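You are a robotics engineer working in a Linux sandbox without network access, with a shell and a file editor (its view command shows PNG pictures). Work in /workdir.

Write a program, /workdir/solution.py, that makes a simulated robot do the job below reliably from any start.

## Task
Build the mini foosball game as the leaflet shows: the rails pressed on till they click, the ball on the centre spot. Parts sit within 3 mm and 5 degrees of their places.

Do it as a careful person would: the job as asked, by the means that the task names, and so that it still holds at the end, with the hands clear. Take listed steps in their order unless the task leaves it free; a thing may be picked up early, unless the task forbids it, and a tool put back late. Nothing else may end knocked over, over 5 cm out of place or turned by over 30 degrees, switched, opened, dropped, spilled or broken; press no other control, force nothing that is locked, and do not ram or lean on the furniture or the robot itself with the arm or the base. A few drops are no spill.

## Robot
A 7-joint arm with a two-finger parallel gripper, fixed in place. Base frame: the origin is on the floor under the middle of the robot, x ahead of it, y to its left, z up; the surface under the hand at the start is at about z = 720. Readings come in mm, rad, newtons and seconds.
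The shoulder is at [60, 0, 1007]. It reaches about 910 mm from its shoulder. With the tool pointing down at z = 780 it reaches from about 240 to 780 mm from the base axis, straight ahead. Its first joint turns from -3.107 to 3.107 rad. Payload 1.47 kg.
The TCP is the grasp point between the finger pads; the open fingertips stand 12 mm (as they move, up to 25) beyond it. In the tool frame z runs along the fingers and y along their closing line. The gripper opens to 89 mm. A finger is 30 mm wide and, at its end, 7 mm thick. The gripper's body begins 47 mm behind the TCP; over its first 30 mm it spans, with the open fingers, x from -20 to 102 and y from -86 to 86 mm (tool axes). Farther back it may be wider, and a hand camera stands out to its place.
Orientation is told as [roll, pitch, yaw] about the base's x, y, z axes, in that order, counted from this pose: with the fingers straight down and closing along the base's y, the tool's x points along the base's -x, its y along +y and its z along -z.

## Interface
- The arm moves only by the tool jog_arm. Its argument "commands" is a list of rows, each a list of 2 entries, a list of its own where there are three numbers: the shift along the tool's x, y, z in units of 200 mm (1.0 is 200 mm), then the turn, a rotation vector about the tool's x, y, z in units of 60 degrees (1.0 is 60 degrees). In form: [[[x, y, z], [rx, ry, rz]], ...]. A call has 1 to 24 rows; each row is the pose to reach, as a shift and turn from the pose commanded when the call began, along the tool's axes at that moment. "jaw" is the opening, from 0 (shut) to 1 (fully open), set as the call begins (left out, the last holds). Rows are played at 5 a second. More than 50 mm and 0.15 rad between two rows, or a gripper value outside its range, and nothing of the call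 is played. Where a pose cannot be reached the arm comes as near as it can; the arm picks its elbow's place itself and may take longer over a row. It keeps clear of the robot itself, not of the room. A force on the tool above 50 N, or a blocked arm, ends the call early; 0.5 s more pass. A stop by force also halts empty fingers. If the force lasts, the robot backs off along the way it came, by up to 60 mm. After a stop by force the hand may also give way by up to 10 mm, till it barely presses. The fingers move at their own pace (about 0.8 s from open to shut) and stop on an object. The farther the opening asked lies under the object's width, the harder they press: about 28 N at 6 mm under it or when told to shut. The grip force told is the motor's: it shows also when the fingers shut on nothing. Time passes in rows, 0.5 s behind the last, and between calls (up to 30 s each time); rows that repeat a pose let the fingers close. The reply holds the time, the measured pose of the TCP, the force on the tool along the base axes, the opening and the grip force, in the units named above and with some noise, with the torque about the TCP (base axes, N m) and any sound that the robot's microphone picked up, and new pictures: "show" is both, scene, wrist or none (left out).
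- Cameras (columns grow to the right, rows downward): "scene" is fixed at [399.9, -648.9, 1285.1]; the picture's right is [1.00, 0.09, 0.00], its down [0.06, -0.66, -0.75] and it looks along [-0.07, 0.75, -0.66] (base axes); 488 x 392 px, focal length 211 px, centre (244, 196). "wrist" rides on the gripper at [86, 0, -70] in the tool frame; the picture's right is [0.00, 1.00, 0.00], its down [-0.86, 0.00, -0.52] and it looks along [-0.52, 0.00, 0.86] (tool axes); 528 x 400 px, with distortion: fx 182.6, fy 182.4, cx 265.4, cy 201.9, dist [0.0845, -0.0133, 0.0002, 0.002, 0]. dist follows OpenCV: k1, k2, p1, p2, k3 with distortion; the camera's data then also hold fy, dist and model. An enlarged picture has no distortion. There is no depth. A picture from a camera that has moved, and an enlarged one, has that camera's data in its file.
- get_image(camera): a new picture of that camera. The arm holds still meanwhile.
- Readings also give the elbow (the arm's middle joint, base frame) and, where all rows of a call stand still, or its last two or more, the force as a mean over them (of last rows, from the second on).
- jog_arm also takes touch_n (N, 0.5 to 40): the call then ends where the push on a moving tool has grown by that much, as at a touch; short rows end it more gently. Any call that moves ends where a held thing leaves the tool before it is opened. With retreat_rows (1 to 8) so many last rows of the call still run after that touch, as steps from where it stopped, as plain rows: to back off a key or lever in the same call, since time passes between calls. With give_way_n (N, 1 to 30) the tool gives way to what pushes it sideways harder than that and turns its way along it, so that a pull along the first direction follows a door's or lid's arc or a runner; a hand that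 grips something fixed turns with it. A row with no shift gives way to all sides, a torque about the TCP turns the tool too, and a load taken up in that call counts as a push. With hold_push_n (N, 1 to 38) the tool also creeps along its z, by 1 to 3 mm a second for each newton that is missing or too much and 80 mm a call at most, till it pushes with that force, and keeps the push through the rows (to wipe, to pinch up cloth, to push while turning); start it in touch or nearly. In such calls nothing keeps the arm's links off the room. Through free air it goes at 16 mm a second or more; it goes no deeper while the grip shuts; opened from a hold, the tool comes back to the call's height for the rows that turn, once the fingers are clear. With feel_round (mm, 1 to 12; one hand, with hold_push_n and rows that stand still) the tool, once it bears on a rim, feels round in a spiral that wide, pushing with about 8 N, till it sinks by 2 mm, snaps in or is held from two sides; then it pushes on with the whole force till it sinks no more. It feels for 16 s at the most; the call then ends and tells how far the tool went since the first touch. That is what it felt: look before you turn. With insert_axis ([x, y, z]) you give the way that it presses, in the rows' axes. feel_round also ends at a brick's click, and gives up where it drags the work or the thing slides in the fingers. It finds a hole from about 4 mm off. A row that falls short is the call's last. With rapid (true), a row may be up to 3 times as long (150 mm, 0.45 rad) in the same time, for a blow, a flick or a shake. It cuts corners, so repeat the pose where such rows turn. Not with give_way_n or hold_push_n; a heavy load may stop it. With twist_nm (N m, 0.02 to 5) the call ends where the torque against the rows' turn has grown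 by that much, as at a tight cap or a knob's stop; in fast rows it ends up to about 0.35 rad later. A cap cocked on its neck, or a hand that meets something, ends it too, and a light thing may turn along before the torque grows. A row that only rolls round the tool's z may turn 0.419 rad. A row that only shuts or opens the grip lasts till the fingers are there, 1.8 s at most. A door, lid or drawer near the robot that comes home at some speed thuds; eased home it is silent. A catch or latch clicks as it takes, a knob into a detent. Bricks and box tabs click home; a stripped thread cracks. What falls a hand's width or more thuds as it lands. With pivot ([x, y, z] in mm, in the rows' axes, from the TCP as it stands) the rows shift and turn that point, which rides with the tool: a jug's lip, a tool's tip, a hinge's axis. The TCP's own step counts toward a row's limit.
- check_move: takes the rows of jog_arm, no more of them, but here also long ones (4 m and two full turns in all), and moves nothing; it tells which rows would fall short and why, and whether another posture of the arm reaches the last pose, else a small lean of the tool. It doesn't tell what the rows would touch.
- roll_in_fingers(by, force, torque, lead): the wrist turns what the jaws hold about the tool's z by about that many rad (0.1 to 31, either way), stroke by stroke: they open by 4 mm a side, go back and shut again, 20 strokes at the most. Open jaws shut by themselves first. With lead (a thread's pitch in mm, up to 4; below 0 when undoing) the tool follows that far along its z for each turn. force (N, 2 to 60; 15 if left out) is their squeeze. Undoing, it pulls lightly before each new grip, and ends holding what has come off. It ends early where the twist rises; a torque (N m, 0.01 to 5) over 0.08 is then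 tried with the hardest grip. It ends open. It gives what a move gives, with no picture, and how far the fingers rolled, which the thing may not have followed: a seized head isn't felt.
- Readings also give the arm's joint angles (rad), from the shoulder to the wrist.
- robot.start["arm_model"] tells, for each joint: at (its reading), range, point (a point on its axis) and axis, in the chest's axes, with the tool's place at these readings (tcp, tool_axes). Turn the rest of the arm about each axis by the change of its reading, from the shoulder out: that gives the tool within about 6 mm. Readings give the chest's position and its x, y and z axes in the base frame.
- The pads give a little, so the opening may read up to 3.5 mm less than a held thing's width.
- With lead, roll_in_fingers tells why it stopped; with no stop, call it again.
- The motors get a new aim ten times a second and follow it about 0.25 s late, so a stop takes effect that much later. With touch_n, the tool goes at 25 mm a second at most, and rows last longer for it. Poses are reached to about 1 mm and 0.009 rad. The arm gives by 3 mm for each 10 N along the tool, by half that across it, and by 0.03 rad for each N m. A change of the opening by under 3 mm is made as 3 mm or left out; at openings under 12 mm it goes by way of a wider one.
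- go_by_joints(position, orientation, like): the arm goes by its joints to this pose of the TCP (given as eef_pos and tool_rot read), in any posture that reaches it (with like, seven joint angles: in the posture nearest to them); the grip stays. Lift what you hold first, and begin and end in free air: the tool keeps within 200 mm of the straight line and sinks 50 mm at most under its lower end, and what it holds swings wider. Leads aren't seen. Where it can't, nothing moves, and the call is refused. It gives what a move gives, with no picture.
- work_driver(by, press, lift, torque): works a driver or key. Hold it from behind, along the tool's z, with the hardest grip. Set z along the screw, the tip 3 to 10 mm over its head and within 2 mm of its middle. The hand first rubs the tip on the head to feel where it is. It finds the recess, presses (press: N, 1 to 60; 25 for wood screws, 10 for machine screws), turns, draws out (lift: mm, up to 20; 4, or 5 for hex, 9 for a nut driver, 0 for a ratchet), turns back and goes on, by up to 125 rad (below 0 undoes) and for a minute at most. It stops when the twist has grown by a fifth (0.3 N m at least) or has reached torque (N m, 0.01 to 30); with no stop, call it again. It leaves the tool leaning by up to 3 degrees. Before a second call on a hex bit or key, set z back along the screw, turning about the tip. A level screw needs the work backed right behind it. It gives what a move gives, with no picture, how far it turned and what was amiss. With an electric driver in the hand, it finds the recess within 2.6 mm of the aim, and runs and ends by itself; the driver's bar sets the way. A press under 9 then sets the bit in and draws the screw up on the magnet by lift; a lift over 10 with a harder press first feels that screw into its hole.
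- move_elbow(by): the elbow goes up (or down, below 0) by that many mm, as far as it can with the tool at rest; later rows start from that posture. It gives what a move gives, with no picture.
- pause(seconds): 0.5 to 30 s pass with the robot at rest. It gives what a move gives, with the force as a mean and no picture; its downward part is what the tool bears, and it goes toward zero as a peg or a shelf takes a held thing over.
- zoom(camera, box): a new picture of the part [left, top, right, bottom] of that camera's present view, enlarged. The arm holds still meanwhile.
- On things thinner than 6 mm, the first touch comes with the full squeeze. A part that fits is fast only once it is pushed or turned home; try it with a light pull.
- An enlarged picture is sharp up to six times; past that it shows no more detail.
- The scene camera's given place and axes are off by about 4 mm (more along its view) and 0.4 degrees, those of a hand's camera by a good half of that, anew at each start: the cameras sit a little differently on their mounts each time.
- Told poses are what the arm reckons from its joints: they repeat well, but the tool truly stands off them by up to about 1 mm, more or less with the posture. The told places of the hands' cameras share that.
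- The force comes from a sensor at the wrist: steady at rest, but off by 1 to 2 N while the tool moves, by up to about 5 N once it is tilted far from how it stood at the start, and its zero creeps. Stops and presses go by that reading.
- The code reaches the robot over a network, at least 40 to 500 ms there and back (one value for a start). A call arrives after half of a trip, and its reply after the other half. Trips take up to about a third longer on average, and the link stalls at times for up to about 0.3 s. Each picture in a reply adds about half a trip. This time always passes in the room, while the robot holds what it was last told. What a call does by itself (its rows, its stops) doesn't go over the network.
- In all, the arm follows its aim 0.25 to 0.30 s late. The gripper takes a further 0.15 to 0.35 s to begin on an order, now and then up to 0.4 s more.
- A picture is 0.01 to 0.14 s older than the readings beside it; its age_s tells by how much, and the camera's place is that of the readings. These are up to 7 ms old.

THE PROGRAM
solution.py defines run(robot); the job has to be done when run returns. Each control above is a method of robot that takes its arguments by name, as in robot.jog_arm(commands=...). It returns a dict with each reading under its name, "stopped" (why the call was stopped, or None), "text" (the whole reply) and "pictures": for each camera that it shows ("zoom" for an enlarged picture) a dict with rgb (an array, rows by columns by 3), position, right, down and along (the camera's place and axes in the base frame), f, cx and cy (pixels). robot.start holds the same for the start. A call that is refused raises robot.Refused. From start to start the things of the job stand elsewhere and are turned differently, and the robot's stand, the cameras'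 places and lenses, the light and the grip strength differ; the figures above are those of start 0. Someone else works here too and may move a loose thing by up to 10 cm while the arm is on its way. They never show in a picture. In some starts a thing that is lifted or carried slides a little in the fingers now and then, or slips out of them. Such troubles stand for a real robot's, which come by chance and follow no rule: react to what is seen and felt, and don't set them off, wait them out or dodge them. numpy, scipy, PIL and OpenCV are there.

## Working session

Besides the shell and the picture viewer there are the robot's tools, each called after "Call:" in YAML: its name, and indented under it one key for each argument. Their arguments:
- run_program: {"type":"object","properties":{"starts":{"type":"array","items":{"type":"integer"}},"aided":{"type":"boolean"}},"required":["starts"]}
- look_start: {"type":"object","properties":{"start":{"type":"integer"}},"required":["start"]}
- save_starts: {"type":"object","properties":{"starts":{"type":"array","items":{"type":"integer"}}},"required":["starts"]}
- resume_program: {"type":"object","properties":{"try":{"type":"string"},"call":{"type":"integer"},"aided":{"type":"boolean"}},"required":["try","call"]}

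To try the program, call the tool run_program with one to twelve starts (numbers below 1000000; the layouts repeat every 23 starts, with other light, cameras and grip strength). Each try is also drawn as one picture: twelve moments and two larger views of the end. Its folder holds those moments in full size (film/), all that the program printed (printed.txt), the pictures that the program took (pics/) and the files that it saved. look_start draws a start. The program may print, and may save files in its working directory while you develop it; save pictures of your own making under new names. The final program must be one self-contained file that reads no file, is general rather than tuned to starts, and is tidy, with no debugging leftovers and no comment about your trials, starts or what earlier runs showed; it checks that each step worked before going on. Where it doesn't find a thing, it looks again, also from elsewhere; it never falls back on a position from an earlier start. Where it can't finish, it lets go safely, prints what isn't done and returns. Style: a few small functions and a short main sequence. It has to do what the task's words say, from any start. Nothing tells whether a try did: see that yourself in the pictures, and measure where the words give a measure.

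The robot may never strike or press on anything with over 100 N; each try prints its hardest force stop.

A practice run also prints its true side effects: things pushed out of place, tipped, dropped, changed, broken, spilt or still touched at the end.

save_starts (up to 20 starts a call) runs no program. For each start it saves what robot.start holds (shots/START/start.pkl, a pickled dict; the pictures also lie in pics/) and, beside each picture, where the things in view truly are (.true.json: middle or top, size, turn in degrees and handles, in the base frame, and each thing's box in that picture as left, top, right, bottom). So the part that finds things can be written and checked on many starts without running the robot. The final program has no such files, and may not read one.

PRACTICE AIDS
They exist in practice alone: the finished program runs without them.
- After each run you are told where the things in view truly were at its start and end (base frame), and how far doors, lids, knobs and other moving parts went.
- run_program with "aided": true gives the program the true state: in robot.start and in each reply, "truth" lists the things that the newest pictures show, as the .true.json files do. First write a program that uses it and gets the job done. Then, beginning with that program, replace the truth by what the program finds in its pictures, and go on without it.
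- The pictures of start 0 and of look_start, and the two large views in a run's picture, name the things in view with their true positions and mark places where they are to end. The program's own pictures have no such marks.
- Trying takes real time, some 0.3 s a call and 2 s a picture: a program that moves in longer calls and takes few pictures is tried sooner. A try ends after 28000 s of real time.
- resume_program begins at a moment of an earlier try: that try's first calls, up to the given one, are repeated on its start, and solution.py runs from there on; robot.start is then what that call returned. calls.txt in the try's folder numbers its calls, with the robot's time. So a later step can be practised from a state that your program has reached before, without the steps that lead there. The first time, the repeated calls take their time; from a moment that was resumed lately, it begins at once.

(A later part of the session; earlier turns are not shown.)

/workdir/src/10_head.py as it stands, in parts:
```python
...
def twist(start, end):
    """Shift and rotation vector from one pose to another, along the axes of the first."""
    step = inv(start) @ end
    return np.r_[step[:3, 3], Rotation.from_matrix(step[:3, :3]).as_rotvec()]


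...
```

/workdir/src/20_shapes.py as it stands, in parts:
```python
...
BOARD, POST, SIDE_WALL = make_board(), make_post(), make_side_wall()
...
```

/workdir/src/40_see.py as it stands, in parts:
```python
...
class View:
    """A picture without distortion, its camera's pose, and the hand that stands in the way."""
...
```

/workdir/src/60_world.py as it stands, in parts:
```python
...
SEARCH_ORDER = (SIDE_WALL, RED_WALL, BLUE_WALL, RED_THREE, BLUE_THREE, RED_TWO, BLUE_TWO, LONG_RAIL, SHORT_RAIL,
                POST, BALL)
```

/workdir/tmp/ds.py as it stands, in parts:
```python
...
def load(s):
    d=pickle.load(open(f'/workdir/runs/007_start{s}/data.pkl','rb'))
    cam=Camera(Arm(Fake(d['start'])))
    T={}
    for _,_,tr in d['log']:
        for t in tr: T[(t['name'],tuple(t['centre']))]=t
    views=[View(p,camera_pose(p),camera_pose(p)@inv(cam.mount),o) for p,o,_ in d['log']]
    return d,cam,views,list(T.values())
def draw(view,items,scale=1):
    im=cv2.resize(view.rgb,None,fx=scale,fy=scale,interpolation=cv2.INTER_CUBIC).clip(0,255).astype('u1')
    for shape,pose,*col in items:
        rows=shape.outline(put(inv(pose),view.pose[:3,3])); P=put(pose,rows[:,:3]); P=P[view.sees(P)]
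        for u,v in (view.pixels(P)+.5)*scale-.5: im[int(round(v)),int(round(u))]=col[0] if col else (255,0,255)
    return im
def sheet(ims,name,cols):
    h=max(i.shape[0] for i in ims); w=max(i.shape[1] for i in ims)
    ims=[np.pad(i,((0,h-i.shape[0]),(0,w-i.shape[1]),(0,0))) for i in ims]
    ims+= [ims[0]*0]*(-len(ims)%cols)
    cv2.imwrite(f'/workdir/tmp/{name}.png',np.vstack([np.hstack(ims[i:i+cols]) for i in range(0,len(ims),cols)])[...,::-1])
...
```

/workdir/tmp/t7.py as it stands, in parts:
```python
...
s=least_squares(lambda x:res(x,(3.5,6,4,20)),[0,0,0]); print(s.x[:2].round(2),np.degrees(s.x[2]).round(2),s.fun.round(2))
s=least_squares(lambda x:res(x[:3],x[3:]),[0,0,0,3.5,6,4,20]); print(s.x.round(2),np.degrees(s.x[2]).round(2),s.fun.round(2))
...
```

```bash
cd /workdir && cat src/60_world.py dbg/log.py; cat build.sh; ls runs
```

```text
# ---------------------------------------------------------------- where things are

CLEAR = 832.0


class World:
    """The board, the parts that are built in (placed on the board) and the loose ones (placed in the room)."""

    def __init__(self, robot):
        self.arm = Arm(robot)
        self.camera = Camera(self.arm)
        self.board, self.built, self.loose = None, [], []

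    def things(self):
        return [(BOARD, self.board), *((shape, self.board @ place) for shape, place in self.built), *self.loose]

    def solids(self):
        return [(shape.boxes, pose) for shape, pose in self.things()]

    def bench(self):
        """Axes under the board's middle, with y away from the robot."""
        away = self.board[:3, 1] @ (self.board[:3, 3] - self.arm.shoulder)
        return self.board @ turned(PI * (away < 0), (0, 0, -24))

    def view_of(self, target, spin, away, lean=0.0):
        self.arm.travel(self.camera.stance(np.array(target), spin, away, lean), CLEAR + 60)
        return self.camera.look()

    def find_board(self):
        """Looks where the scene camera suggests, and then all along the robot's front."""
        room = Area([self.camera.scene()], frame(self.arm.shoulder), (750, 750), 8.0)
        hints = np.vstack([*room.guesses(BOARD, BOARD.rests[0])])
        bearing = self.arm.polar(self.arm.pose)[0]
        spots = [*hints[np.argsort(-hints[:, 0])[:1], 1:3],
                 *(put(turned(bearing + turn, self.arm.shoulder), (520, 0, 0))[:2] for turn in (0, 0.5, -0.5, 1, -1))]
        for x, y in spots:
            view = self.view_of((x, y, TABLE), 0, 380)
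            for self.board in Area([view], frame((x, y, 0)), (220, 220), 5.0).find(BOARD, least=0.2):
                return
        raise Trouble("the board was not found")

    def calibrate(self):
        """Finds how the camera truly sits on the hand, from the board seen in several directions."""
        marks, seen = BOARD.edges[::10, :3], []
        for spin, away, lean in ((0, 200, 0.3), (1.2, 230, 0), (2.5, 230, 0.15), (0, 260, -0.2), (-1.5, 230, 0)):
            view = self.view_of(self.board[:3, 3], spin, away, lean)
            pose = fit(BOARD, self.board, [view], (16, 16, 0, 0, 0, 0.05))[0]
            pose, support = fit(BOARD, pose, [view], (2, 2, 8, 0.015, 0.015, 0.01))
            if support > 0.45:
                shown = marks[view.sees(put(pose, marks))]
                seen.append((view, shown, view.pixels(put(pose, shown))))

        def misses(values):
            error, board = frame(values[:3], values[3:6]), self.board @ turned(values[9], values[6:9])
            pixels = [view.pixels(put(view.pose @ inv(view.pose @ error) @ board, shown)) - at
                      for view, shown, at in seen]
            return np.r_[0.3 * np.vstack(pixels).ravel(), values[:3] / 3, values[3:6] / 0.007, values[8] / 0.5]

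        if len(seen) < 4:
            raise Trouble("the board was not seen well enough")
        values = least_squares(misses, np.zeros(10), x_scale="jac", loss="soft_l1").x
        self.camera.error = self.camera.error @ frame(values[:3], values[3:6])
        self.board = self.board @ turned(values[9], values[6:9])

    def track_board(self, view, held=()):
        """Measures the board anew in a close view."""
        others = [*self.solids()[1:], *held]
        pose, support = fit(BOARD, self.board, [view], (4, 4, 1.5, 0, 0, 0.02), others=others)
        if support < 0.4:
            raise Trouble("the board is not where it was")
        self.board = pose

    def survey(self):
        """Looks over the whole bench from both sides and lists the loose parts."""
        bench, views = self.bench(), []
        for spin, y, order in ((0, -50, 1), (2.6, -130, -1)):
            views += [self.view_of(put(bench, (x, y, 0)), spin, 360) for x in np.linspace(-500, 460, 7)[::order]]
        self.loose = []
        area = Area(views, bench @ frame((0, -70, 0)), (700, 290))
        for least, shape in product((0.3, 0.12), SEARCH_ORDER):
            missing = self.missing(shape)
            if missing:
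                self.loose += [(shape, pose) for pose in area.find(shape, missing, self.solids(), least)]

    def missing(self, shape):
        return sum(kind is shape for kind, _ in STEPS) - sum(kind is shape for kind, _ in self.things())

    def search_near(self, shape, spot):
        """Looks for a part that has left its spot, first round about, then everywhere."""
        bench = self.bench()
        views = [self.view_of((*(spot[:2] + shift * bench[:2, 0]), TABLE), spin, 330)
                 for spin, shift in ((0, -70), (0, 70), (1.3, 0), (2.6, 70), (2.6, -70))]
        area = Area(views, frame(spot), (220, 220))
        self.loose += [(shape, pose) for pose in area.find(shape, 1, self.solids(), 0.2)]


SEARCH_ORDER = (SIDE_WALL, RED_WALL, BLUE_WALL, RED_THREE, BLUE_THREE, RED_TWO, BLUE_TWO, LONG_RAIL, SHORT_RAIL,
                POST, BALL)




# ======== debugging hooks
import time as _time, pickle as _pickle, traceback as _tb, re as _re
_L=open('log.txt','w'); _F=open('fits.pkl','wb'); _S=dict(t=0,n=0,truth=[],views=0)
def LOG(*a): print(f"[{_S['n']} {_S['t']:.0f}]",*a,file=_L,flush=True)
def _f(v,n=1): return '('+' '.join(f'{x:.{n}f}' for x in np.ravel(v))+')'
def _tw(a,b): t=twist(a,b); return _f(t[:3],2)+_f(np.degrees(t[3:]),2)
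class _Robot:
    def __init__(s,r): s.r=r; s.start=r.start
    def __getattr__(s,k):
        def call(**kw):
            r=getattr(s.r,k)(**kw); _S['n']+=1; _S['t']=r.get('t',_S['t'])
            if r.get('truth'): _S['truth']=r['truth']
            if k in('zoom','get_image'): _S['views']+=1
            elif k!='check_move':
                o={a:(round(b,2) if isinstance(b,float) else b) for a,b in kw.items() if a not in('commands','insert_axis','position','orientation','like')}
                extra=[l for l in r['text'].split('\n') if not _re.match(r'(t|eef_pos|tool_rot|force|wrist_torque|gripper_width|finger_force|joint angles|elbow|chest position|chest axes|joints allow[^:]*|mean force):',l) and l.strip()]
                LOG('  .',k,len(kw.get('commands',())),o or '',_f(r['eef_pos']),'F',_f(r['force']),'w',r['gripper_width'],'J3/7',_f(np.array(r['joint angles'])[[2,6]],2),' | '.join(extra).replace('the force on the tool changed by as much as was asked; the commanded pose now lies on the row\'s line, as far along as the tool got','TOUCH')[:400])
            return r
        return call
def _wrap(name,after,owner=None):
    g=globals(); f=getattr(owner,name) if owner else g[name]
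    def w(*a,**k):
        try: r=f(*a,**k)
        except Trouble as e: LOG('TROUBLE in',name,e); raise
        after(r,*a,**k); return r
    if owner: setattr(owner,name,w)
    else: g[name]=w
_depth=[0]
def _draw(view,shape,pose):
    im=view.rgb.clip(0,255).astype('u1')
    P=put(pose,shape.outline(put(inv(pose),view.pose[:3,3]))[:,:3]); P=P[view.sees(P)]
    for u,v in view.pixels(P): im[int(round(v)):,int(round(u)):][:2,:2]=(255,0,255)
    return im
def _fit_after(r,shape,pose,views,spread,axes=None,others=()):
    if len(views)<=4:
        _pickle.dump(dict(n=_S['n'],k=[v.k for v in views],shape=shape.name,pose=pose,got=r,spread=spread,axes=axes,others=others,views=[(v.focal,v.centre,v.pose,v.hand,v.opening) for v in views]),_F); _F.flush()
        if r[1]>=_S.get(('best',_S['n']),0):
            A=pose if axes is None else axes
            LOG('  fit',shape.name,len(views),_tw(A,r[0]@inv(pose)@A),round(r[1],2))
            _S[('best',_S['n'])]=r[1]; cv2.imwrite(f"v{_S['n']:04d}.jpg",np.hstack([_draw(v,shape,r[0]) for v in views])[...,::-1],[1,92])
_wrap('__init__',lambda r,v,*a: setattr(v,'k',_S['views']),View)
_wrap('fit',_fit_after)
_wrap('measure',lambda r,shape,pose,views,*a,**k: len(views)<=4 and LOG(' measure',shape.name,round(r[0],2),_f(r[1][:3,3])))
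_wrap('plan',lambda r,w,shape,*a,**k: LOG('PLAN',shape.name,round(r[0],1),_f(r[1][:3,3]),'grip',_f(r[2][:3,3]),'lean',round(float(np.degrees(np.arccos(min(1,-r[2][2,2]))))),'spin',round(w.arm.polar(r[1]@r[2])[3],2)))
_wrap('survey',lambda r,w: LOG('SURVEY missing',[s.name for s in SEARCH_ORDER if w.missing(s)]),World)
_wrap('calibrate',lambda r,w: LOG('CAL',_tw(np.eye(4),w.camera.error),_f(w.board[:3,3])),World)
for _n in ('pick','place'): _wrap(_n,lambda r,w,shape,*a,_n=_n,**k: LOG(_n.upper(),shape.name,'done'))
_run=run
def run(robot):
    t0=_time.process_time()
    try: _run(_Robot(robot))
    except Exception: LOG(_tb.format_exc()); print(_tb.format_exc().strip().split('\n')[-1])
    LOG('END cpu',round(_time.process_time()-t0),'views',_S['views'])
#!/bin/bash
cd /workdir; cat src/[0-9]*.py "$@" > solution.py; python3 -m py_compile solution.py
003_start0
004_start0
005_start0
006_start0
006_start12
006_start3
007_start1
007_start10
007_start12
007_start17
007_start2
007_start20
007_start21
007_start4
007_start6
007_start7
008_start7
009_start7
010_start7
011_start7
012_start30
012_start7
013_start30
```

Call:
run_program:
  starts: [30]

```text
start 30: the program ran to its end; ended at 595 s after 329 calls; force stops 0; side effects: none; picture: runs/014_start30/film.png
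truly, at the start (base frame, mm): game board middle [399.0, 399.0, 732.0], turned -41.0 degrees; corner post middle [150.0, 347.0, 762.0], turned -31.0 degrees; corner post middle [108.0, 381.0, 762.0], turned -24.0 degrees; corner post middle [267.0, 226.0, 762.0], turned -32.0 degrees; corner post middle [398.0, 68.0, 762.0], turned 111.0 degrees; side wall middle [522.0, 212.0, 754.0], turned 44.0 degrees; red goal wall middle [351.0, 228.0, 750.0], turned -47.0 degrees; side wall middle [552.0, 181.0, 754.0], turned 44.0 degrees; blue goal wall middle [205.0, 359.0, 750.0], turned -44.0 degrees; red two-player rod middle [142.0, 535.0, 758.0], turned -45.0 degrees; blue three-player rod middle [134.0, 604.0, 758.0], turned 135.0 degrees; red three-player rod middle [65.0, 611.0, 758.0], turned -45.0 degrees; blue two-player rod middle [210.0, 527.0, 758.0], turned 135.0 degrees; small ball middle [-24.0, 629.0, 734.0], turned -72.0 degrees; long rail middle [578.0, 122.0, 728.0], turned 45.0 degrees; short rail middle [596.0, -18.0, 728.0], turned 57.0 degrees
truly, at the end (base frame, mm): game board middle [399.0, 399.0, 732.0], turned -41.0 degrees; corner post middle [567.0, 369.0, 770.0], turned 49.0 degrees; corner post middle [345.0, 561.0, 770.0], turned -41.0 degrees; corner post middle [231.0, 430.0, 770.0], turned -41.0 degrees; corner post middle [453.0, 237.0, 770.0], turned 139.0 degrees; side wall middle [342.0, 334.0, 774.0], turned -41.0 degrees; red goal wall middle [280.0, 503.0, 774.0], turned 49.0 degrees; side wall middle [456.0, 465.0, 774.0], turned -41.0 degrees; blue goal wall middle [518.0, 297.0, 774.0], turned -131.0 degrees; red two-player rod middle [142.0, 535.0, 758.0], turned -45.0 degrees; blue three-player rod middle [134.0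, 604.0, 758.0], turned 135.0 degrees; red three-player rod middle [65.0, 611.0, 758.0], turned -45.0 degrees; blue two-player rod middle [210.0, 527.0, 758.0], turned 135.0 degrees; small ball middle [-24.0, 629.0, 734.0], turned -72.0 degrees; long rail middle [578.0, 122.0, 728.0], turned 45.0 degrees; short rail middle [596.0, -18.0, 728.0], turned 57.0 degrees
<run_path>.Trouble: it was not found
```

```bash
cd /workdir && grep -v '  \. ' runs/014_start30/log.txt | tail -60 | cut -c1-200
```

```text
[144 294] PLACE corner post done
[147 299] PLAN side wall 0.0 (522.6 213.2 724.0) grip (10.0 0.0 58.7) lean 0 spin 0.33
[150 306]   fit side wall 1 (0.13 0.05 0.00)(0.00 0.00 0.02) 0.79
[150 306]  measure side wall 0.42 (522.6 213.3 724.0)
[152 310]   fit side wall 1 (-0.34 0.39 0.00)(0.00 0.00 0.02) 0.81
[152 310]  measure side wall 0.34 (522.1 213.4 724.0)
[156 319] PICK side wall done
[160 326]   fit board 1 (-0.28 0.43 0.09)(0.00 0.00 0.03) 0.88
[163 326]   fit side wall 3 (-1.96 0.41 -0.07)(0.00 -0.10 0.03) 0.78
[170 337]   fit board 1 (0.25 0.08 0.05)(0.00 0.00 -0.02) 0.89
[173 337]   fit side wall 3 (-0.14 0.04 -0.17)(-0.00 1.24 -0.01) 0.76
[178 349] PLACE side wall done
[181 353] PLAN side wall 0.0 (553.0 181.7 724.0) grip (10.0 0.0 58.7) lean 0 spin 0.41
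[184 360]   fit side wall 1 (-0.38 0.33 0.00)(0.00 0.00 -0.06) 0.79
[184 360]  measure side wall 0.28 (552.5 181.7 724.0)
[186 364]   fit side wall 1 (0.06 -0.03 0.00)(0.00 0.00 -0.04) 0.78
[186 364]  measure side wall 0.2 (552.5 181.7 724.0)
[190 372] PICK side wall done
[194 380]   fit board 1 (-0.51 -0.06 -0.15)(0.00 0.00 -0.00) 0.9
[197 380]   fit side wall 3 (-2.40 0.40 -0.30)(-0.00 -0.06 0.01) 0.7
[200 389] PLACE side wall done
[203 394] PLAN red goal wall 0.0 (344.2 221.9 720.0) grip (0.0 0.0 61.7) lean 0 spin -1.49
[206 400]   fit red goal wall 1 (-0.41 0.04 0.00)(0.00 0.00 -0.02) 0.8
[206 400]  measure red goal wall 0.46 (344.0 222.2 720.0)
[208 403]   fit red goal wall 1 (-0.31 0.13 0.00)(0.00 0.00 0.07) 0.77
[208 403]  measure red goal wall 0.45 (343.9 222.5 720.0)
[212 412] PICK red goal wall done
[216 420]   fit board 1 (0.25 -0.06 0.07)(0.00 0.00 0.04) 0.91
[219 420]   fit red goal wall 3 (-1.19 0.44 3.12)(-0.02 0.55 0.03) 0.8
[227 435]   fit board 1 (0.04 0.03 -0.07)(0.00 0.00 -0.02) 0.9
[230 435]   fit red goal wall 3 (0.13 -0.07 0.19)(-0.01 -0.11 0.03) 0.81
[234 446] PLACE red goal wall done
[237 450] PLAN blue goal wall 0.0 (197.9 352.9 720.0) grip (0.0 0.0 61.7) lean 0 spin 1.17
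[240 457]   fit blue goal wall 1 (0.48 -0.29 0.00)(0.00 0.00 0.01) 0.81
[240 457]  measure blue goal wall 0.47 (198.1 352.4 720.0)
[242 460]   fit blue goal wall 1 (0.10 -0.10 0.00)(0.00 0.00 0.00) 0.79
[242 460]  measure blue goal wall 0.44 (198.1 352.3 720.0)
[246 470] PICK blue goal wall done
[250 477]   fit board 1 (-0.43 -0.10 -0.11)(0.00 0.00 -0.03) 0.91
[253 477]   fit blue goal wall 3 (-1.56 0.37 -0.51)(0.00 1.19 0.02) 0.81
[261 492]   fit board 1 (0.21 0.14 0.07)(0.00 0.00 0.02) 0.91
[264 492]   fit blue goal wall 3 (0.00 0.07 0.03)(0.01 -0.02 0.00) 0.82
[271 506]   fit board 1 (-0.13 -0.21 0.09)(0.00 0.00 -0.00) 0.91
[274 506]   fit blue goal wall 3 (-0.00 -0.01 0.11)(0.00 0.02 0.01) 0.82
[281 516]   fit board 1 (0.35 0.10 -0.31)(0.00 0.00 0.00) 0.91
[284 516]   fit blue goal wall 3 (0.03 0.07 -0.06)(0.00 0.03 0.00) 0.81
[286 520] TROUBLE in place it does not go in
[329 595] SURVEY missing ['blue goal wall']
[329 595] Traceback (most recent call last):
  File "solution.py", line 975, in run
    try: _run(_Robot(robot))
         ~~~~^^^^^^^^^^^^^^^
  File "solution.py", line 922, in run
    build(world, shape, spot)
    ~~~~~^^^^^^^^^^^^^^^^^^^^
  File "solution.py", line 898, in build
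    raise Trouble("it was not found")
<run_path>.Trouble: it was not found

[329 595] END cpu 92 views 107
```

View /workdir/runs/014_start30/film.png

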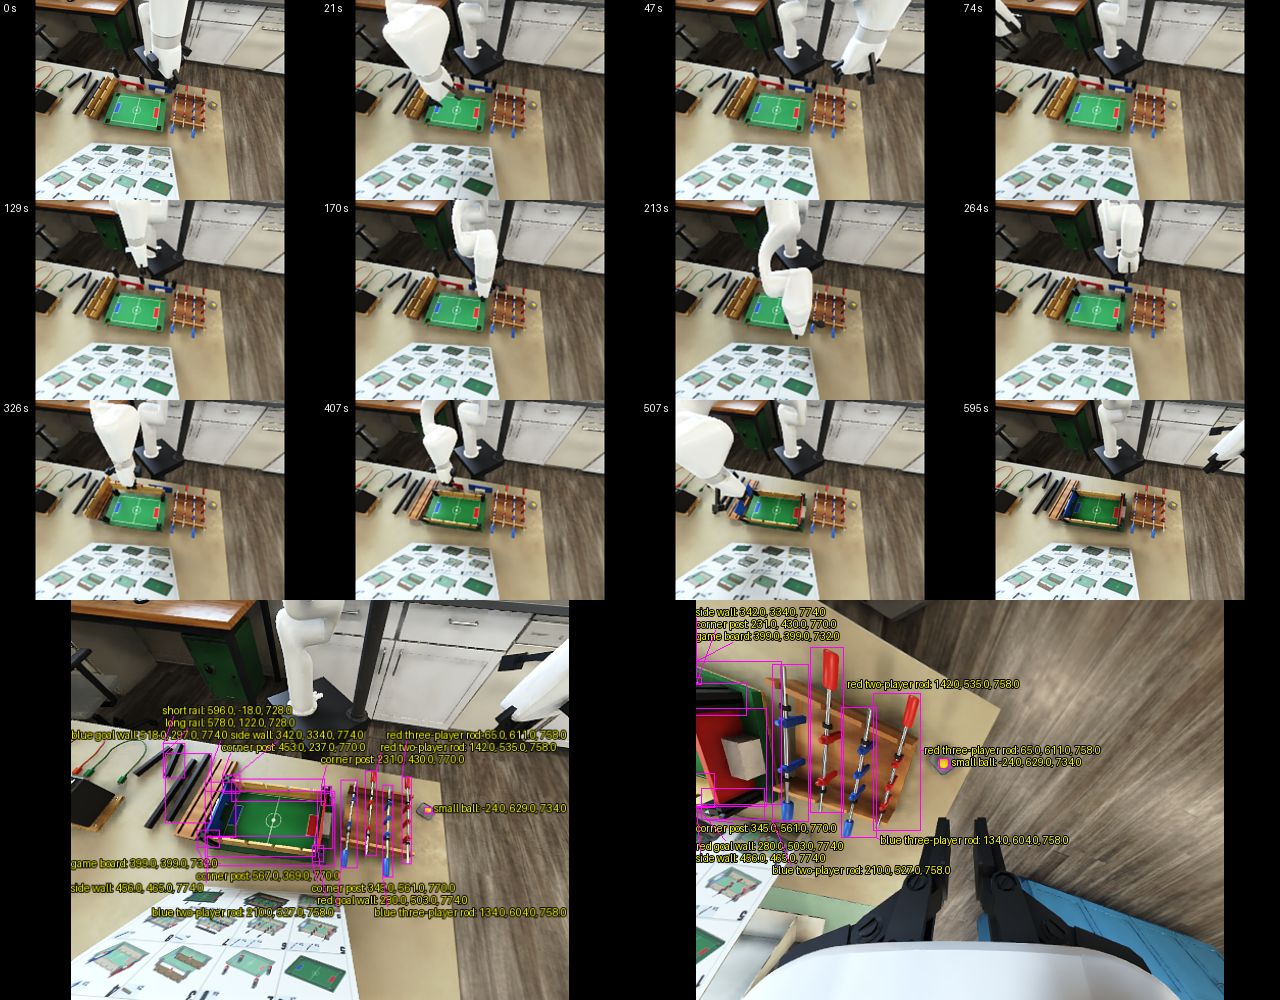

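```bash
cd /workdir && awk -F'[][ ]' '$2>=157 && $2<=290' runs/014_start30/log.txt | grep -v 'fit board' | cut -c1-190
```

```text
[157 324]   . jog_arm 21  (349.9 327.2 891.1) F (0.2 -0.2 -0.3) w 6.1 J3/7 (0.16 1.55) 
[158 325]   . jog_arm 1  (350.1 327.4 890.8) F (0.2 -0.3 -0.2) w 6.1 J3/7 (0.16 1.56) 
[159 326]   . jog_arm 3 {'touch_n': 5} (349.3 328.2 878.2) F (0.1 -0.1 -0.1) w 6.1 J3/7 (0.17 1.56) 
[163 326]   fit side wall 3 (-1.96 0.41 -0.07)(0.00 -0.10 0.03) 0.78
[164 329]   . jog_arm 4 {'touch_n': 4} (352.1 326.4 872.8) F (0.1 -0.1 -0.4) w 6.1 J3/7 (0.16 1.57) 
[165 331]   . jog_arm 4 {'touch_n': 4} (351.6 328.0 872.6) F (0.1 -0.1 -0.2) w 6.1 J3/7 (0.17 1.56) 
[166 332]   . jog_arm 4 {'touch_n': 4} (352.1 327.0 873.1) F (0.2 -0.2 -0.1) w 6.1 J3/7 (0.17 1.56) 
[167 334]   . jog_arm 8 {'touch_n': 4} (352.4 327.5 868.4) F (0.2 -0.2 -0.4) w 6.1 J3/7 (0.17 1.57) stopped in row 8: TOUCH
[168 336]   . jog_arm 2  (350.6 326.1 890.8) F (0.2 -0.2 -0.5) w 6.1 J3/7 (0.17 1.56) 
[169 337]   . jog_arm 3 {'touch_n': 5} (352.7 327.4 878.1) F (0.3 -0.2 -0.4) w 6.1 J3/7 (0.17 1.55) 
[173 337]   fit side wall 3 (-0.14 0.04 -0.17)(-0.00 1.24 -0.01) 0.76
[174 340]   . jog_arm 4 {'touch_n': 4} (352.1 326.5 872.4) F (0.4 -0.3 -0.4) w 6.1 J3/7 (0.17 1.54) 
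[175 341]   . jog_arm 4 {'touch_n': 4} (352.1 327.3 873.3) F (0.3 -0.3 -0.3) w 6.1 J3/7 (0.17 1.54) 
[176 343]   . jog_arm 4 {'touch_n': 4} (352.5 327.3 872.5) F (0.3 -0.3 -0.4) w 6.1 J3/7 (0.17 1.52) 
[177 345]   . jog_arm 7 {'touch_n': 4} (352.7 326.5 862.0) F (0.3 -0.2 -0.5) w 6.1 J3/7 (0.17 1.53) 
[178 349]   . jog_arm 16 {'touch_n': 6} (351.6 326.3 802.7) F (-1.6 -2.6 0.8) w 6.1 J3/7 (0.16 1.56) 
[178 349] PLACE side wall done
[179 351]   . jog_arm 3 {'jaw': 0.18} (352.2 327.1 802.3) F (0.4 -0.2 0.3) w 15.9 J3/7 (0.16 1.56) 
[180 352]   . jog_arm 5  (352.1 326.9 832.5) F (0.3 -0.4 0.2) w 15.9 J3/7 (0.17 1.55) 
[181 353]   . jog_arm 2  (351.4 326.5 872.3) F (0.6 -0.4 0.3) w 15.9 J3/7 (0.17 1.54) 
[181 353] PLAN side wall 0.0 (553.0 181.7 724.0) grip (10.0 0.0 58.7) lean 0 spin 0.41
[182 355]   . jog_arm 1 {'jaw': 0.2} (351.7 327.2 881.9) F (0.4 -0.1 0.3) w 18.8 J3/7 (0.18 1.54) 
[183 360]   . jog_arm 21 {'jaw': 0.2} (559.5 186.8 882.0) F (0.3 -0.2 0.3) w 18.8 J3/7 (0.01 -0.40) 
[184 360]   fit side wall 1 (-0.38 0.33 0.00)(0.00 0.00 -0.06) 0.79
[184 360]  measure side wall 0.28 (552.5 181.7 724.0)
[185 364]   . jog_arm 3 {'touch_n': 5} (559.2 188.9 829.4) F (0.4 -0.1 0.4) w 18.8 J3/7 (0.01 -0.39) 
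[186 364]   fit side wall 1 (0.06 -0.03 0.00)(0.00 0.00 -0.04) 0.78
[186 364]  measure side wall 0.2 (552.5 181.7 724.0)
[187 367]   . jog_arm 14 {'touch_n': 5} (559.9 189.1 782.7) F (0.2 -0.4 0.4) w 18.8 J3/7 (0.02 -0.41) 
[188 369]   . jog_arm 3 {'jaw': 0.0} (560.0 189.1 782.6) F (0.4 -0.5 0.5) w 6.1 J3/7 (0.02 -0.41) 
[189 371]   . jog_arm 5  (560.0 189.4 808.1) F (0.6 -0.2 -0.2) w 6.1 J3/7 (0.02 -0.41) 
[190 372]   . jog_arm 4  (560.1 188.6 890.5) F (0.3 -0.1 -0.4) w 6.1 J3/7 (0.03 -0.41) 
[190 372] PICK side wall done
[191 378]   . jog_arm 24  (464.7 460.4 889.5) F (0.5 -0.3 -0.2) w 6.1 J3/7 (0.09 1.59) 
[192 379]   . jog_arm 1  (465.3 458.6 890.9) F (0.4 -0.3 -0.3) w 6.1 J3/7 (0.09 1.59) 
[193 380]   . jog_arm 3 {'touch_n': 5} (463.9 459.7 878.5) F (0.6 -0.3 -0.2) w 6.1 J3/7 (0.09 1.59) 
[197 380]   fit side wall 3 (-2.40 0.40 -0.30)(-0.00 -0.06 0.01) 0.7
[198 383]   . jog_arm 4 {'touch_n': 4} (465.6 459.1 872.2) F (0.3 -0.1 -0.1) w 6.1 J3/7 (0.08 1.60) 
[199 385]   . jog_arm 7 {'touch_n': 4} (466.3 458.1 862.4) F (0.4 -0.3 0.0) w 6.1 J3/7 (0.08 1.59) 
[200 389]   . jog_arm 16 {'touch_n': 6} (465.5 458.3 802.8) F (-2.3 -3.4 3.4) w 6.1 J3/7 (0.07 1.60) 
[200 389] PLACE side wall done
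[201 391]   . jog_arm 3 {'jaw': 0.18} (465.5 458.3 802.8) F (0.5 -0.2 0.5) w 15.9 J3/7 (0.07 1.60) 
[202 393]   . jog_arm 6  (465.8 458.6 831.8) F (0.5 -0.5 0.2) w 15.9 J3/7 (0.08 1.59) 
[203 394]   . jog_arm 2  (465.4 458.5 871.6) F (0.4 -0.2 0.2) w 15.9 J3/7 (0.08 1.59) 
[203 394] PLAN red goal wall 0.0 (344.2 221.9 720.0) grip (0.0 0.0 61.7) lean 0 spin -1.49
[204 396]   . jog_arm 1 {'jaw': 0.2} (465.8 458.9 882.0) F (0.7 -0.1 0.3) w 18.8 J3/7 (0.08 1.59) 
[205 400]   . jog_arm 14 {'jaw': 0.2} (344.1 221.6 881.9) F (0.5 -0.3 0.3) w 18.8 J3/7 (0.02 1.49) 
[206 400]   fit red goal wall 1 (-0.41 0.04 0.00)(0.00 0.00 -0.02) 0.8
[206 400]  measure red goal wall 0.46 (344.0 222.2 720.0)
[207 403]   . jog_arm 3 {'touch_n': 5} (343.8 222.3 824.5) F (0.5 -0.1 0.5) w 18.8 J3/7 (0.03 1.47) 
[208 403]   fit red goal wall 1 (-0.31 0.13 0.00)(0.00 0.00 0.07) 0.77
[208 403]  measure red goal wall 0.45 (343.9 222.5 720.0)
[209 407]   . jog_arm 14 {'touch_n': 5} (344.1 222.6 782.2) F (0.5 -0.2 0.5) w 18.8 J3/7 (0.04 1.51) 
[210 409]   . jog_arm 3 {'jaw': 0.0} (344.0 222.6 782.1) F (0.4 -0.2 0.4) w 6.1 J3/7 (0.04 1.51) 
[211 411]   . jog_arm 6  (343.9 222.4 807.3) F (0.8 -0.2 -0.2) w 6.1 J3/7 (0.04 1.50) 
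[212 412]   . jog_arm 4  (343.7 222.7 895.0) F (0.7 -0.3 -0.1) w 6.1 J3/7 (0.05 1.49) 
[212 412] PICK red goal wall done
[213 418]   . jog_arm 23  (287.3 496.9 892.7) F (0.6 -0.5 0.1) w 6.1 J3/7 (0.23 0.35) 
[214 418]   . jog_arm 1  (288.9 497.2 893.6) F (0.6 -0.4 -0.1) w 6.1 J3/7 (0.23 0.34) 
[215 420]   . jog_arm 3 {'touch_n': 5} (288.2 496.4 882.3) F (0.5 -0.7 0.2) w 6.1 J3/7 (0.23 0.35) 
[219 420]   fit red goal wall 3 (-1.19 0.44 3.12)(-0.02 0.55 0.03) 0.8
[220 423]   . jog_arm 4 {'touch_n': 4} (289.0 498.7 878.7) F (0.5 -0.3 0.2) w 6.1 J3/7 (0.23 0.35) 
[221 424]   . jog_arm 4 {'touch_n': 4} (288.6 497.7 879.2) F (0.5 -0.4 0.1) w 6.1 J3/7 (0.23 0.34) 
[222 426]   . jog_arm 4 {'touch_n': 4} (289.0 498.1 878.9) F (0.5 -0.5 0.1) w 6.1 J3/7 (0.23 0.35) 
[223 428]   . jog_arm 7 {'touch_n': 4} (289.0 498.0 868.3) F (0.5 -0.4 0.1) w 6.1 J3/7 (0.23 0.36) 
[224 432]   . jog_arm 16 {'touch_n': 6} (288.5 497.4 811.4) F (-0.3 -2.7 0.4) w 6.1 J3/7 (0.22 0.37) stopped in row 16: TOUCH
[225 434]   . jog_arm 5  (288.5 497.9 896.3) F (0.6 -0.5 0.0) w 6.1 J3/7 (0.25 0.34) 
[226 435]   . jog_arm 3 {'touch_n': 5} (289.4 498.2 885.0) F (0.4 -0.3 0.1) w 6.1 J3/7 (0.24 0.35) 
[230 435]   fit red goal wall 3 (0.13 -0.07 0.19)(-0.01 -0.11 0.03) 0.81
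[231 438]   . jog_arm 4 {'touch_n': 4} (289.1 497.7 879.2) F (0.6 -0.4 0.1) w 6.1 J3/7 (0.24 0.36) 
[232 439]   . jog_arm 4 {'touch_n': 4} (289.4 497.8 878.9) F (0.7 -0.3 0.1) w 6.1 J3/7 (0.25 0.34) 
[233 442]   . jog_arm 7 {'touch_n': 4} (289.5 498.2 868.5) F (0.5 -0.4 -0.1) w 6.1 J3/7 (0.24 0.36) 
[234 446]   . jog_arm 16 {'touch_n': 6} (288.0 497.0 810.7) F (-0.4 -2.0 0.0) w 6.1 J3/7 (0.23 0.38) stopped in row 16: TOUCH
[234 446] PLACE red goal wall done
[235 448]   . jog_arm 3 {'jaw': 0.18} (288.4 497.6 810.9) F (0.6 -0.4 0.4) w 15.9 J3/7 (0.23 0.39) 
[236 449]   . jog_arm 6  (288.6 497.6 840.7) F (0.6 -0.6 0.4) w 15.9 J3/7 (0.24 0.38) 
[237 450]   . jog_arm 2  (288.2 497.9 871.4) F (0.9 -0.2 0.4) w 15.9 J3/7 (0.25 0.36) 
[237 450] PLAN blue goal wall 0.0 (197.9 352.9 720.0) grip (0.0 0.0 61.7) lean 0 spin 1.17
[238 452]   . jog_arm 1 {'jaw': 0.2} (288.2 497.7 882.2) F (0.7 -0.4 0.3) w 18.8 J3/7 (0.25 0.36) 
[239 457]   . jog_arm 21 {'jaw': 0.2} (199.3 352.6 882.7) F (0.8 -0.3 0.5) w 18.8 J3/7 (0.32 -1.25) 
[240 457]   fit blue goal wall 1 (0.48 -0.29 0.00)(0.00 0.00 0.01) 0.81
[240 457]  measure blue goal wall 0.47 (198.1 352.4 720.0)
[241 460]   . jog_arm 3 {'touch_n': 5} (197.8 352.0 825.0) F (0.7 -0.5 0.7) w 18.8 J3/7 (0.34 -1.20) 
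[242 460]   fit blue goal wall 1 (0.10 -0.10 0.00)(0.00 0.00 0.00) 0.79
[242 460]  measure blue goal wall 0.44 (198.1 352.3 720.0)
[243 464]   . jog_arm 14 {'touch_n': 5} (197.7 352.5 780.8) F (0.7 -0.6 0.7) w 18.8 J3/7 (0.34 -1.13) 
[244 466]   . jog_arm 3 {'jaw': 0.0} (197.9 352.6 782.2) F (0.8 -0.5 0.5) w 6.1 J3/7 (0.34 -1.11) 
[245 468]   . jog_arm 6  (198.1 352.9 806.8) F (0.7 -0.3 0.2) w 6.1 J3/7 (0.35 -1.16) 
[246 470]   . jog_arm 4  (198.5 351.8 894.5) F (0.9 -0.4 0.1) w 6.1 J3/7 (0.34 -1.24) 
[246 470] PICK blue goal wall done
[247 475]   . jog_arm 21  (510.3 304.0 891.9) F (0.6 -0.5 0.3) w 6.1 J3/7 (0.07 -0.25) 
[248 476]   . jog_arm 1  (510.6 304.8 893.7) F (0.8 -0.3 0.0) w 6.1 J3/7 (0.07 -0.24) 
[249 477]   . jog_arm 3 {'touch_n': 5} (510.2 304.1 881.5) F (0.6 -0.6 0.2) w 6.1 J3/7 (0.07 -0.24) 
[253 477]   fit blue goal wall 3 (-1.56 0.37 -0.51)(0.00 1.19 0.02) 0.81
[254 480]   . jog_arm 4 {'touch_n': 4} (511.1 304.9 874.8) F (0.7 -0.4 0.3) w 6.1 J3/7 (0.07 -0.23) 
[255 481]   . jog_arm 4 {'touch_n': 4} (511.1 306.4 875.7) F (0.9 -0.5 0.2) w 6.1 J3/7 (0.07 -0.24) 
[256 483]   . jog_arm 4 {'touch_n': 4} (510.6 305.5 875.1) F (0.8 -0.4 0.2) w 6.1 J3/7 (0.07 -0.23) 
[257 485]   . jog_arm 7 {'touch_n': 4} (511.2 306.1 864.6) F (0.6 -0.7 0.4) w 6.1 J3/7 (0.07 -0.23) 
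[258 489]   . jog_arm 16 {'touch_n': 6} (510.8 305.0 808.1) F (-0.8 -2.4 1.2) w 6.1 J3/7 (0.03 -0.24) stopped in row 16: TOUCH
[259 491]   . jog_arm 5  (511.3 306.6 892.5) F (0.7 -0.6 -0.1) w 6.1 J3/7 (0.04 -0.25) 
[260 492]   . jog_arm 3 {'touch_n': 5} (510.9 305.9 880.0) F (0.7 -0.7 0.3) w 6.1 J3/7 (0.04 -0.25) 
[264 492]   fit blue goal wall 3 (0.00 0.07 0.03)(0.01 -0.02 0.00) 0.82
[265 495]   . jog_arm 4 {'touch_n': 4} (511.5 305.6 876.1) F (0.6 -0.5 0.3) w 6.1 J3/7 (0.04 -0.25) 
[266 496]   . jog_arm 4 {'touch_n': 4} (511.3 305.7 875.8) F (0.7 -0.5 0.2) w 6.1 J3/7 (0.04 -0.25) 
[267 499]   . jog_arm 8 {'touch_n': 4} (511.1 306.4 864.5) F (0.9 -1.0 0.4) w 6.1 J3/7 (0.04 -0.24) 
[268 503]   . jog_arm 16 {'touch_n': 6} (510.6 304.6 807.6) F (-0.5 -2.2 0.6) w 6.1 J3/7 (0.04 -0.24) stopped in row 16: TOUCH
[269 505]   . jog_arm 5  (512.1 307.3 893.6) F (1.0 -0.6 0.0) w 6.1 J3/7 (0.05 -0.24) 
[270 506]   . jog_arm 3 {'touch_n': 5} (510.8 305.2 880.4) F (1.0 -0.7 0.2) w 6.1 J3/7 (0.05 -0.24) 
[274 506]   fit blue goal wall 3 (-0.00 -0.01 0.11)(0.00 0.02 0.01) 0.82
[275 509]   . jog_arm 4 {'touch_n': 4} (511.6 306.7 875.2) F (0.8 -0.8 0.3) w 6.1 J3/7 (0.05 -0.24) 
[276 510]   . jog_arm 4 {'touch_n': 4} (510.4 305.5 875.7) F (0.8 -0.6 0.3) w 6.1 J3/7 (0.05 -0.24) 
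[277 512]   . jog_arm 4 {'touch_n': 4} (511.4 306.0 875.4) F (0.9 -0.7 0.1) w 6.1 J3/7 (0.05 -0.24) 
[278 513]   . jog_arm 7 {'touch_n': 4} (511.8 305.7 874.5) F (1.0 -0.3 1.3) w 6.1 J3/7 (0.05 -0.24) stopped in row 4: TOUCH
[279 514]   . jog_arm 1  (509.9 305.7 892.3) F (0.9 -0.7 0.1) w 6.1 J3/7 (0.06 -0.24) 
[280 516]   . jog_arm 3 {'touch_n': 5} (510.9 306.2 881.7) F (0.8 -0.6 0.4) w 6.1 J3/7 (0.06 -0.24) 
[284 516]   fit blue goal wall 3 (0.03 0.07 -0.06)(0.00 0.03 0.00) 0.81
[285 518]   . jog_arm 4 {'touch_n': 4} (511.4 305.9 874.9) F (0.9 -0.7 0.4) w 6.1 J3/7 (0.06 -0.24) 
[286 520]   . jog_arm 7 {'touch_n': 4} (512.2 306.3 874.8) F (0.8 -0.8 1.9) w 6.1 J3/7 (0.06 -0.24) stopped in row 4: TOUCH
[286 520] TROUBLE in place it does not go in
[287 522]   . jog_arm 3 {'jaw': 0.18} (511.9 305.6 874.6) F (0.9 -0.6 0.7) w 15.9 J3/7 (0.06 -0.24) 
[288 524]   . jog_arm 6  (511.4 305.8 904.9) F (0.7 -0.8 0.6) w 15.9 J3/7 (0.06 -0.24) 
[289 524]   . jog_arm 1  (511.3 305.7 904.4) F (0.8 -0.7 0.6) w 15.9 J3/7 (0.06 -0.24) 
[290 527]   . jog_arm 9  (469.6 361.0 979.4) F (1.0 -0.9 0.7) w 15.9 J3/7 (0.10 0.02) 
```

```bash
cd /workdir && grep CAL runs/014_start30/log.txt; python3 -c "
import cv2
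a=cv2.imread('runs/014_start30/v0253.jpg'); b=cv2.imread('runs/014_start30/v0197.jpg'); print(a.shape,b.shape)
import numpy as np
cv2.imwrite('tmp/m.png',np.vstack([a,b]))"
```

```text
[18 41] CAL (0.06 1.90 -0.68)(-0.01 -0.27 -0.12) (399.5 400.3 744.0)
(399, 1584, 3) (399, 1584, 3)
```

View /workdir/tmp/m.png

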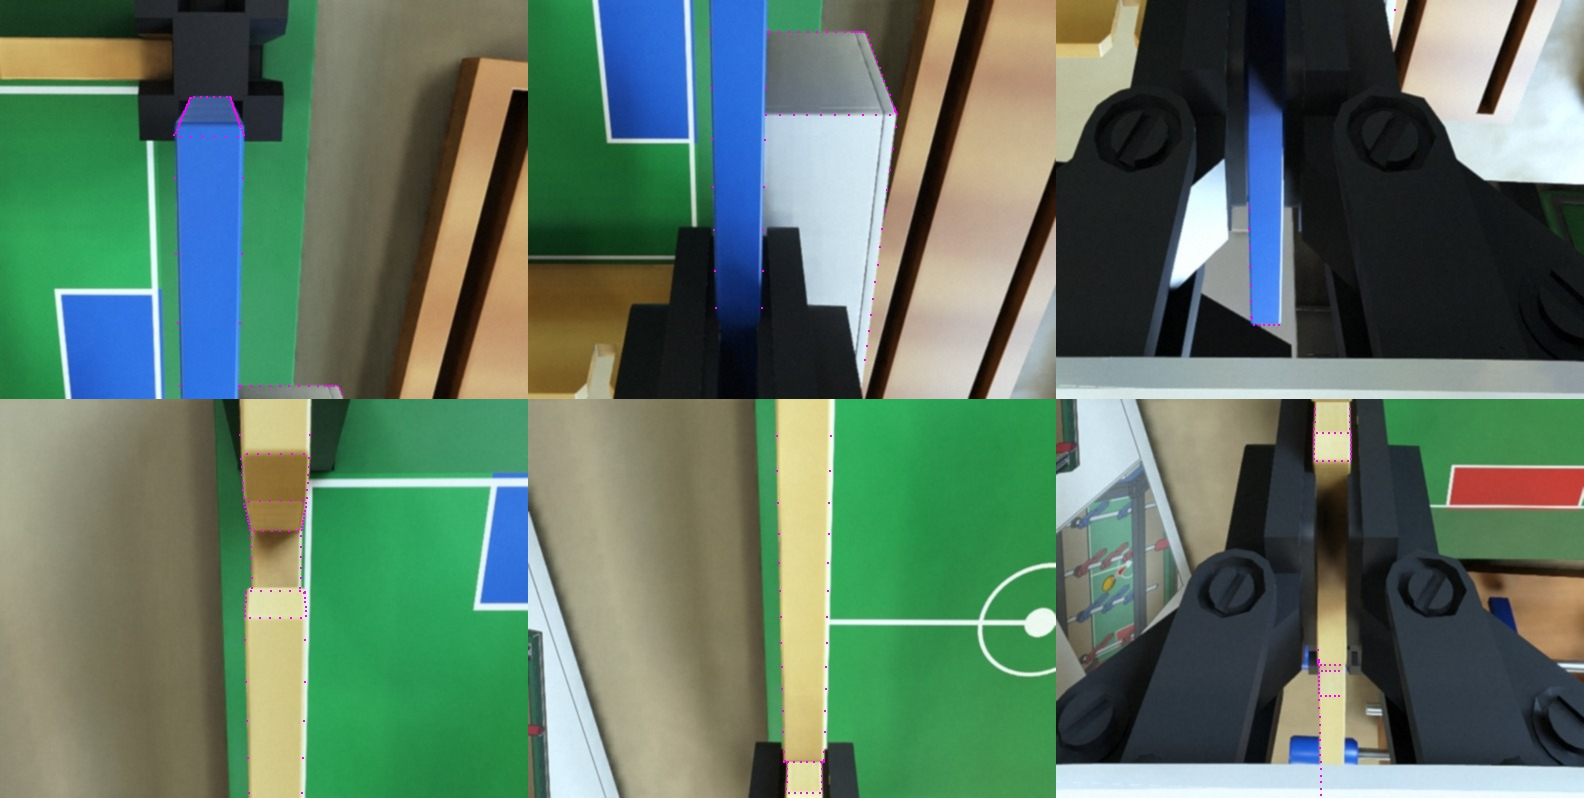

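```bash
cd /workdir && ls runs/014_start30/pics | head -5; ls tmp/*.py; cat tmp/ds.py; cat runs/014_start30/pics/$(ls runs/014_start30/pics | grep json | sed -n 30p)
```

```text
000_scene.json
000_scene.png
000_wrist.json
000_wrist.png
002_scene.json
tmp/base.py
tmp/calib0.py
tmp/ds.py
tmp/m1.py
tmp/m2.py
tmp/meas.py
tmp/mont.py
tmp/t1.py
tmp/t2.py
tmp/t3.py
tmp/t4.py
tmp/t5.py
tmp/t6.py
tmp/t7.py
tmp/truth.py
tmp/v1.py
tmp/v2.py
import sys,pickle,glob,json,re
sys.path.insert(0,'/workdir/tmp')
import numpy as np
src=''.join(open(f).read() for f in sorted(glob.glob('/workdir/src/[0-9]*.py')))
exec(compile(src,'solution','exec'))
STARTS=[1,2,4,6,7,10,12,17,20,21]
NAMES={'game board':BOARD,'corner post':POST,'side wall':SIDE_WALL,'red goal wall':RED_WALL,'blue goal wall':BLUE_WALL,'red two-player rod':RED_TWO,'red three-player rod':RED_THREE,'blue two-player rod':BLUE_TWO,'blue three-player rod':BLUE_THREE,'small ball':BALL,'long rail':LONG_RAIL,'short rail':SHORT_RAIL}
def tpose(t):
    s=NAMES[t['name']]; T=turned(np.radians(t['yaw']),t['centre'])
    if 'rod' in t['name']: return T@turned(PI/2)@frame((-22,0,12))@turned(0) if False else T@turned(-PI/2)@frame((-22,0,12))
    off={BOARD:(0,0,12),POST:(0,0,-42),SIDE_WALL:(0,0,-30),RED_WALL:(0,-10.5,-30),BLUE_WALL:(0,-10.5,-30),BALL:(0,0,0)}.get(s,(0,0,-8))
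    return T@frame(off)
class Fake:
    def __init__(s,start): s.start=start
def load(s):
    d=pickle.load(open(f'/workdir/runs/007_start{s}/data.pkl','rb'))
    cam=Camera(Arm(Fake(d['start'])))
    T={}
    for _,_,tr in d['log']:
        for t in tr: T[(t['name'],tuple(t['centre']))]=t
    views=[View(p,camera_pose(p),camera_pose(p)@inv(cam.mount),o) for p,o,_ in d['log']]
    return d,cam,views,list(T.values())
def draw(view,items,scale=1):
    im=cv2.resize(view.rgb,None,fx=scale,fy=scale,interpolation=cv2.INTER_CUBIC).clip(0,255).astype('u1')
    for shape,pose,*col in items:
        rows=shape.outline(put(inv(pose),view.pose[:3,3])); P=put(pose,rows[:,:3]); P=P[view.sees(P)]
        for u,v in (view.pixels(P)+.5)*scale-.5: im[int(round(v)),int(round(u))]=col[0] if col else (255,0,255)
    return im
def sheet(ims,name,cols):
    h=max(i.shape[0] for i in ims); w=max(i.shape[1] for i in ims)
    ims=[np.pad(i,((0,h-i.shape[0]),(0,w-i.shape[1]),(0,0))) for i in ims]
    ims+= [ims[0]*0]*(-len(ims)%cols)
    cv2.imwrite(f'/workdir/tmp/{name}.png',np.vstack([np.hstack(ims[i:i+cols]) for i in range(0,len(ims),cols)])[...,::-1])
class Ax:
    C=dict(k=(0,0,0),r=(255,0,0),b=(0,0,255),orange=(255,140,0),g=(0,160,0),y=(200,200,0),c=(0,200,200),m=(255,0,255))
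    def __init__(s,xr,yr,xt,yt,w=500,h=340):
        s.im=np.full((h,w,3),255,'u1'); s.xr,s.yr,s.w,s.h=xr,yr,w,h
        for x in np.arange(xr[0],xr[1],xt): u=s.at(x,yr[0])[0]; s.im[:,u]=220; cv2.putText(s.im,f'{x:.3g}',(u,h-3),0,.35,(0,0,0))
        for y in np.arange(yr[0]+yt,yr[1],yt): v=s.at(xr[0],y)[1]; s.im[v]=220; cv2.putText(s.im,f'{y:.3g}',(2,v),0,.35,(0,0,0))
    def at(s,x,y): return int((x-s.xr[0])/(s.xr[1]-s.xr[0])*(s.w-1)),int((s.yr[1]-y)/(s.yr[1]-s.yr[0])*(s.h-1))
    def plot(s,x,y,m='.',c='k',ms=3): cv2.circle(s.im,s.at(x,y),1 if ms>2 else 0,s.C[c],-1)
{"position": [167.6, 487.2, 895.1], "right": [0.6561, 0.7547, -0.0022], "down": [0.6358, -0.5511, 0.5403], "along": [0.4065, -0.356, -0.8414], "f": 902.8, "cx": 263.9, "cy": 216.3, "age_s": 0.035}
```

```bash
cd /workdir && cat tmp/t7.py | head -30; cat > tmp/rf.py <<'E'
from ds import *
import os
def fits(run):
    out=[]; f=open(f'/workdir/runs/{run}/fits.pkl','rb')
    while True:
        try: out.append(pickle.load(f))
        except EOFError: return out
def views_of(run,e):
    files=sorted(p for p in glob.glob(f'/workdir/runs/{run}/pics/*.png') if not os.path.basename(p).startswith('000'))
    vs=[]
    for k,(f,c,pose,hand,op) in zip(e['k'],e['views']):
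        rgb=cv2.imread(files[k-1])[...,::-1].copy()
        vs.append(View(dict(rgb=rgb,f=f,cx=c[0]+.5,cy=c[1]+.5),pose,hand,op))
    return vs
SH={s.name:s for s in [BOARD,*SEARCH_ORDER]}
def F(v,n=2): return '('+' '.join(f'{x:.{n}f}' for x in np.ravel(v))+')'
def TW(a,b): t=twist(a,b); return F(t[:3])+F(np.degrees(t[3:]))
E
cd tmp && cat > t8.py <<'E'
from rf import *
run='014_start30'
ims=[]
for e in fits(run):
    if e['n'] in (206,208,240,242) and e['got'][1]>0.7:
        v=views_of(run,e)[0]; ims.append(draw(v,[(SH[e['shape']],e['got'][0])],1.5))
sheet(ims,'m',2)
E
python3 t8.py
```

```text
import sys; sys.path.insert(0,'/workdir/tmp')
from ds import *
from scipy.optimize import least_squares
from scipy.ndimage import gaussian_filter1d
out,P=pickle.load(open('/workdir/runs/013_start30/z.pkl','rb'))
X=frame((0.09,1.87,-0.71),np.radians((0,-.28,-.06)))
rows={0:[7,62,97],1:[200,251,292],2:[175,219]}; ang=[]
for k,rs in rows.items():
    o=out[k]; v=View(o,camera_pose(o)@X,P,6)
    for r in rs:
        u=int(v.pixels(put(P,(60-40*k,0,0)))[0]); g=norm(gaussian_filter1d(v.rgb[:,u-8:u+8].mean(1),1,axis=0,order=1),axis=1)
        j=max(1,r-5)+g[max(1,r-5):r+5].argmax(); a,b,c=g[j-1:j+2]; y=j+.5*(a-c)/(a-2*b+c)
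        d=(inv(P)@v.pose)[:3,:3]@np.r_[(np.array([u,y])-v.centre)/v.focal,1]; ang.append(np.arctan2(d[0],d[2])); print(k,round(y,2),round(b,1),np.degrees(ang[-1]).round(2))
eye=(inv(P)@v.pose)[:3,3]; print(eye)
def res(x,g):
    w,t,c,dp=g
    pts=np.array([(105+w,dp),(105-w,c),(105-t,0),(35+t,0),(35-w,c),(35-t,0),(-35+t,0),(-35-t,0)])
    px=pts[:,0]*np.cos(x[2])+pts[:,1]*np.sin(x[2])+x[0]; pz=-pts[:,0]*np.sin(x[2])+pts[:,1]*np.cos(x[2])+x[1]
    return (np.arctan2(px-eye[0],pz-eye[2])-ang)*np.hypot(px-eye[0],pz-eye[2])
s=least_squares(lambda x:res(x,(3.5,6,4,20)),[0,0,0]); print(s.x[:2].round(2),np.degrees(s.x[2]).round(2),s.fun.round(2))
s=least_squares(lambda x:res(x[:3],x[3:]),[0,0,0,3.5,6,4,20]); print(s.x.round(2),np.degrees(s.x[2]).round(2),s.fun.round(2))
print('nominal top z',fingertip(6)-26)
```

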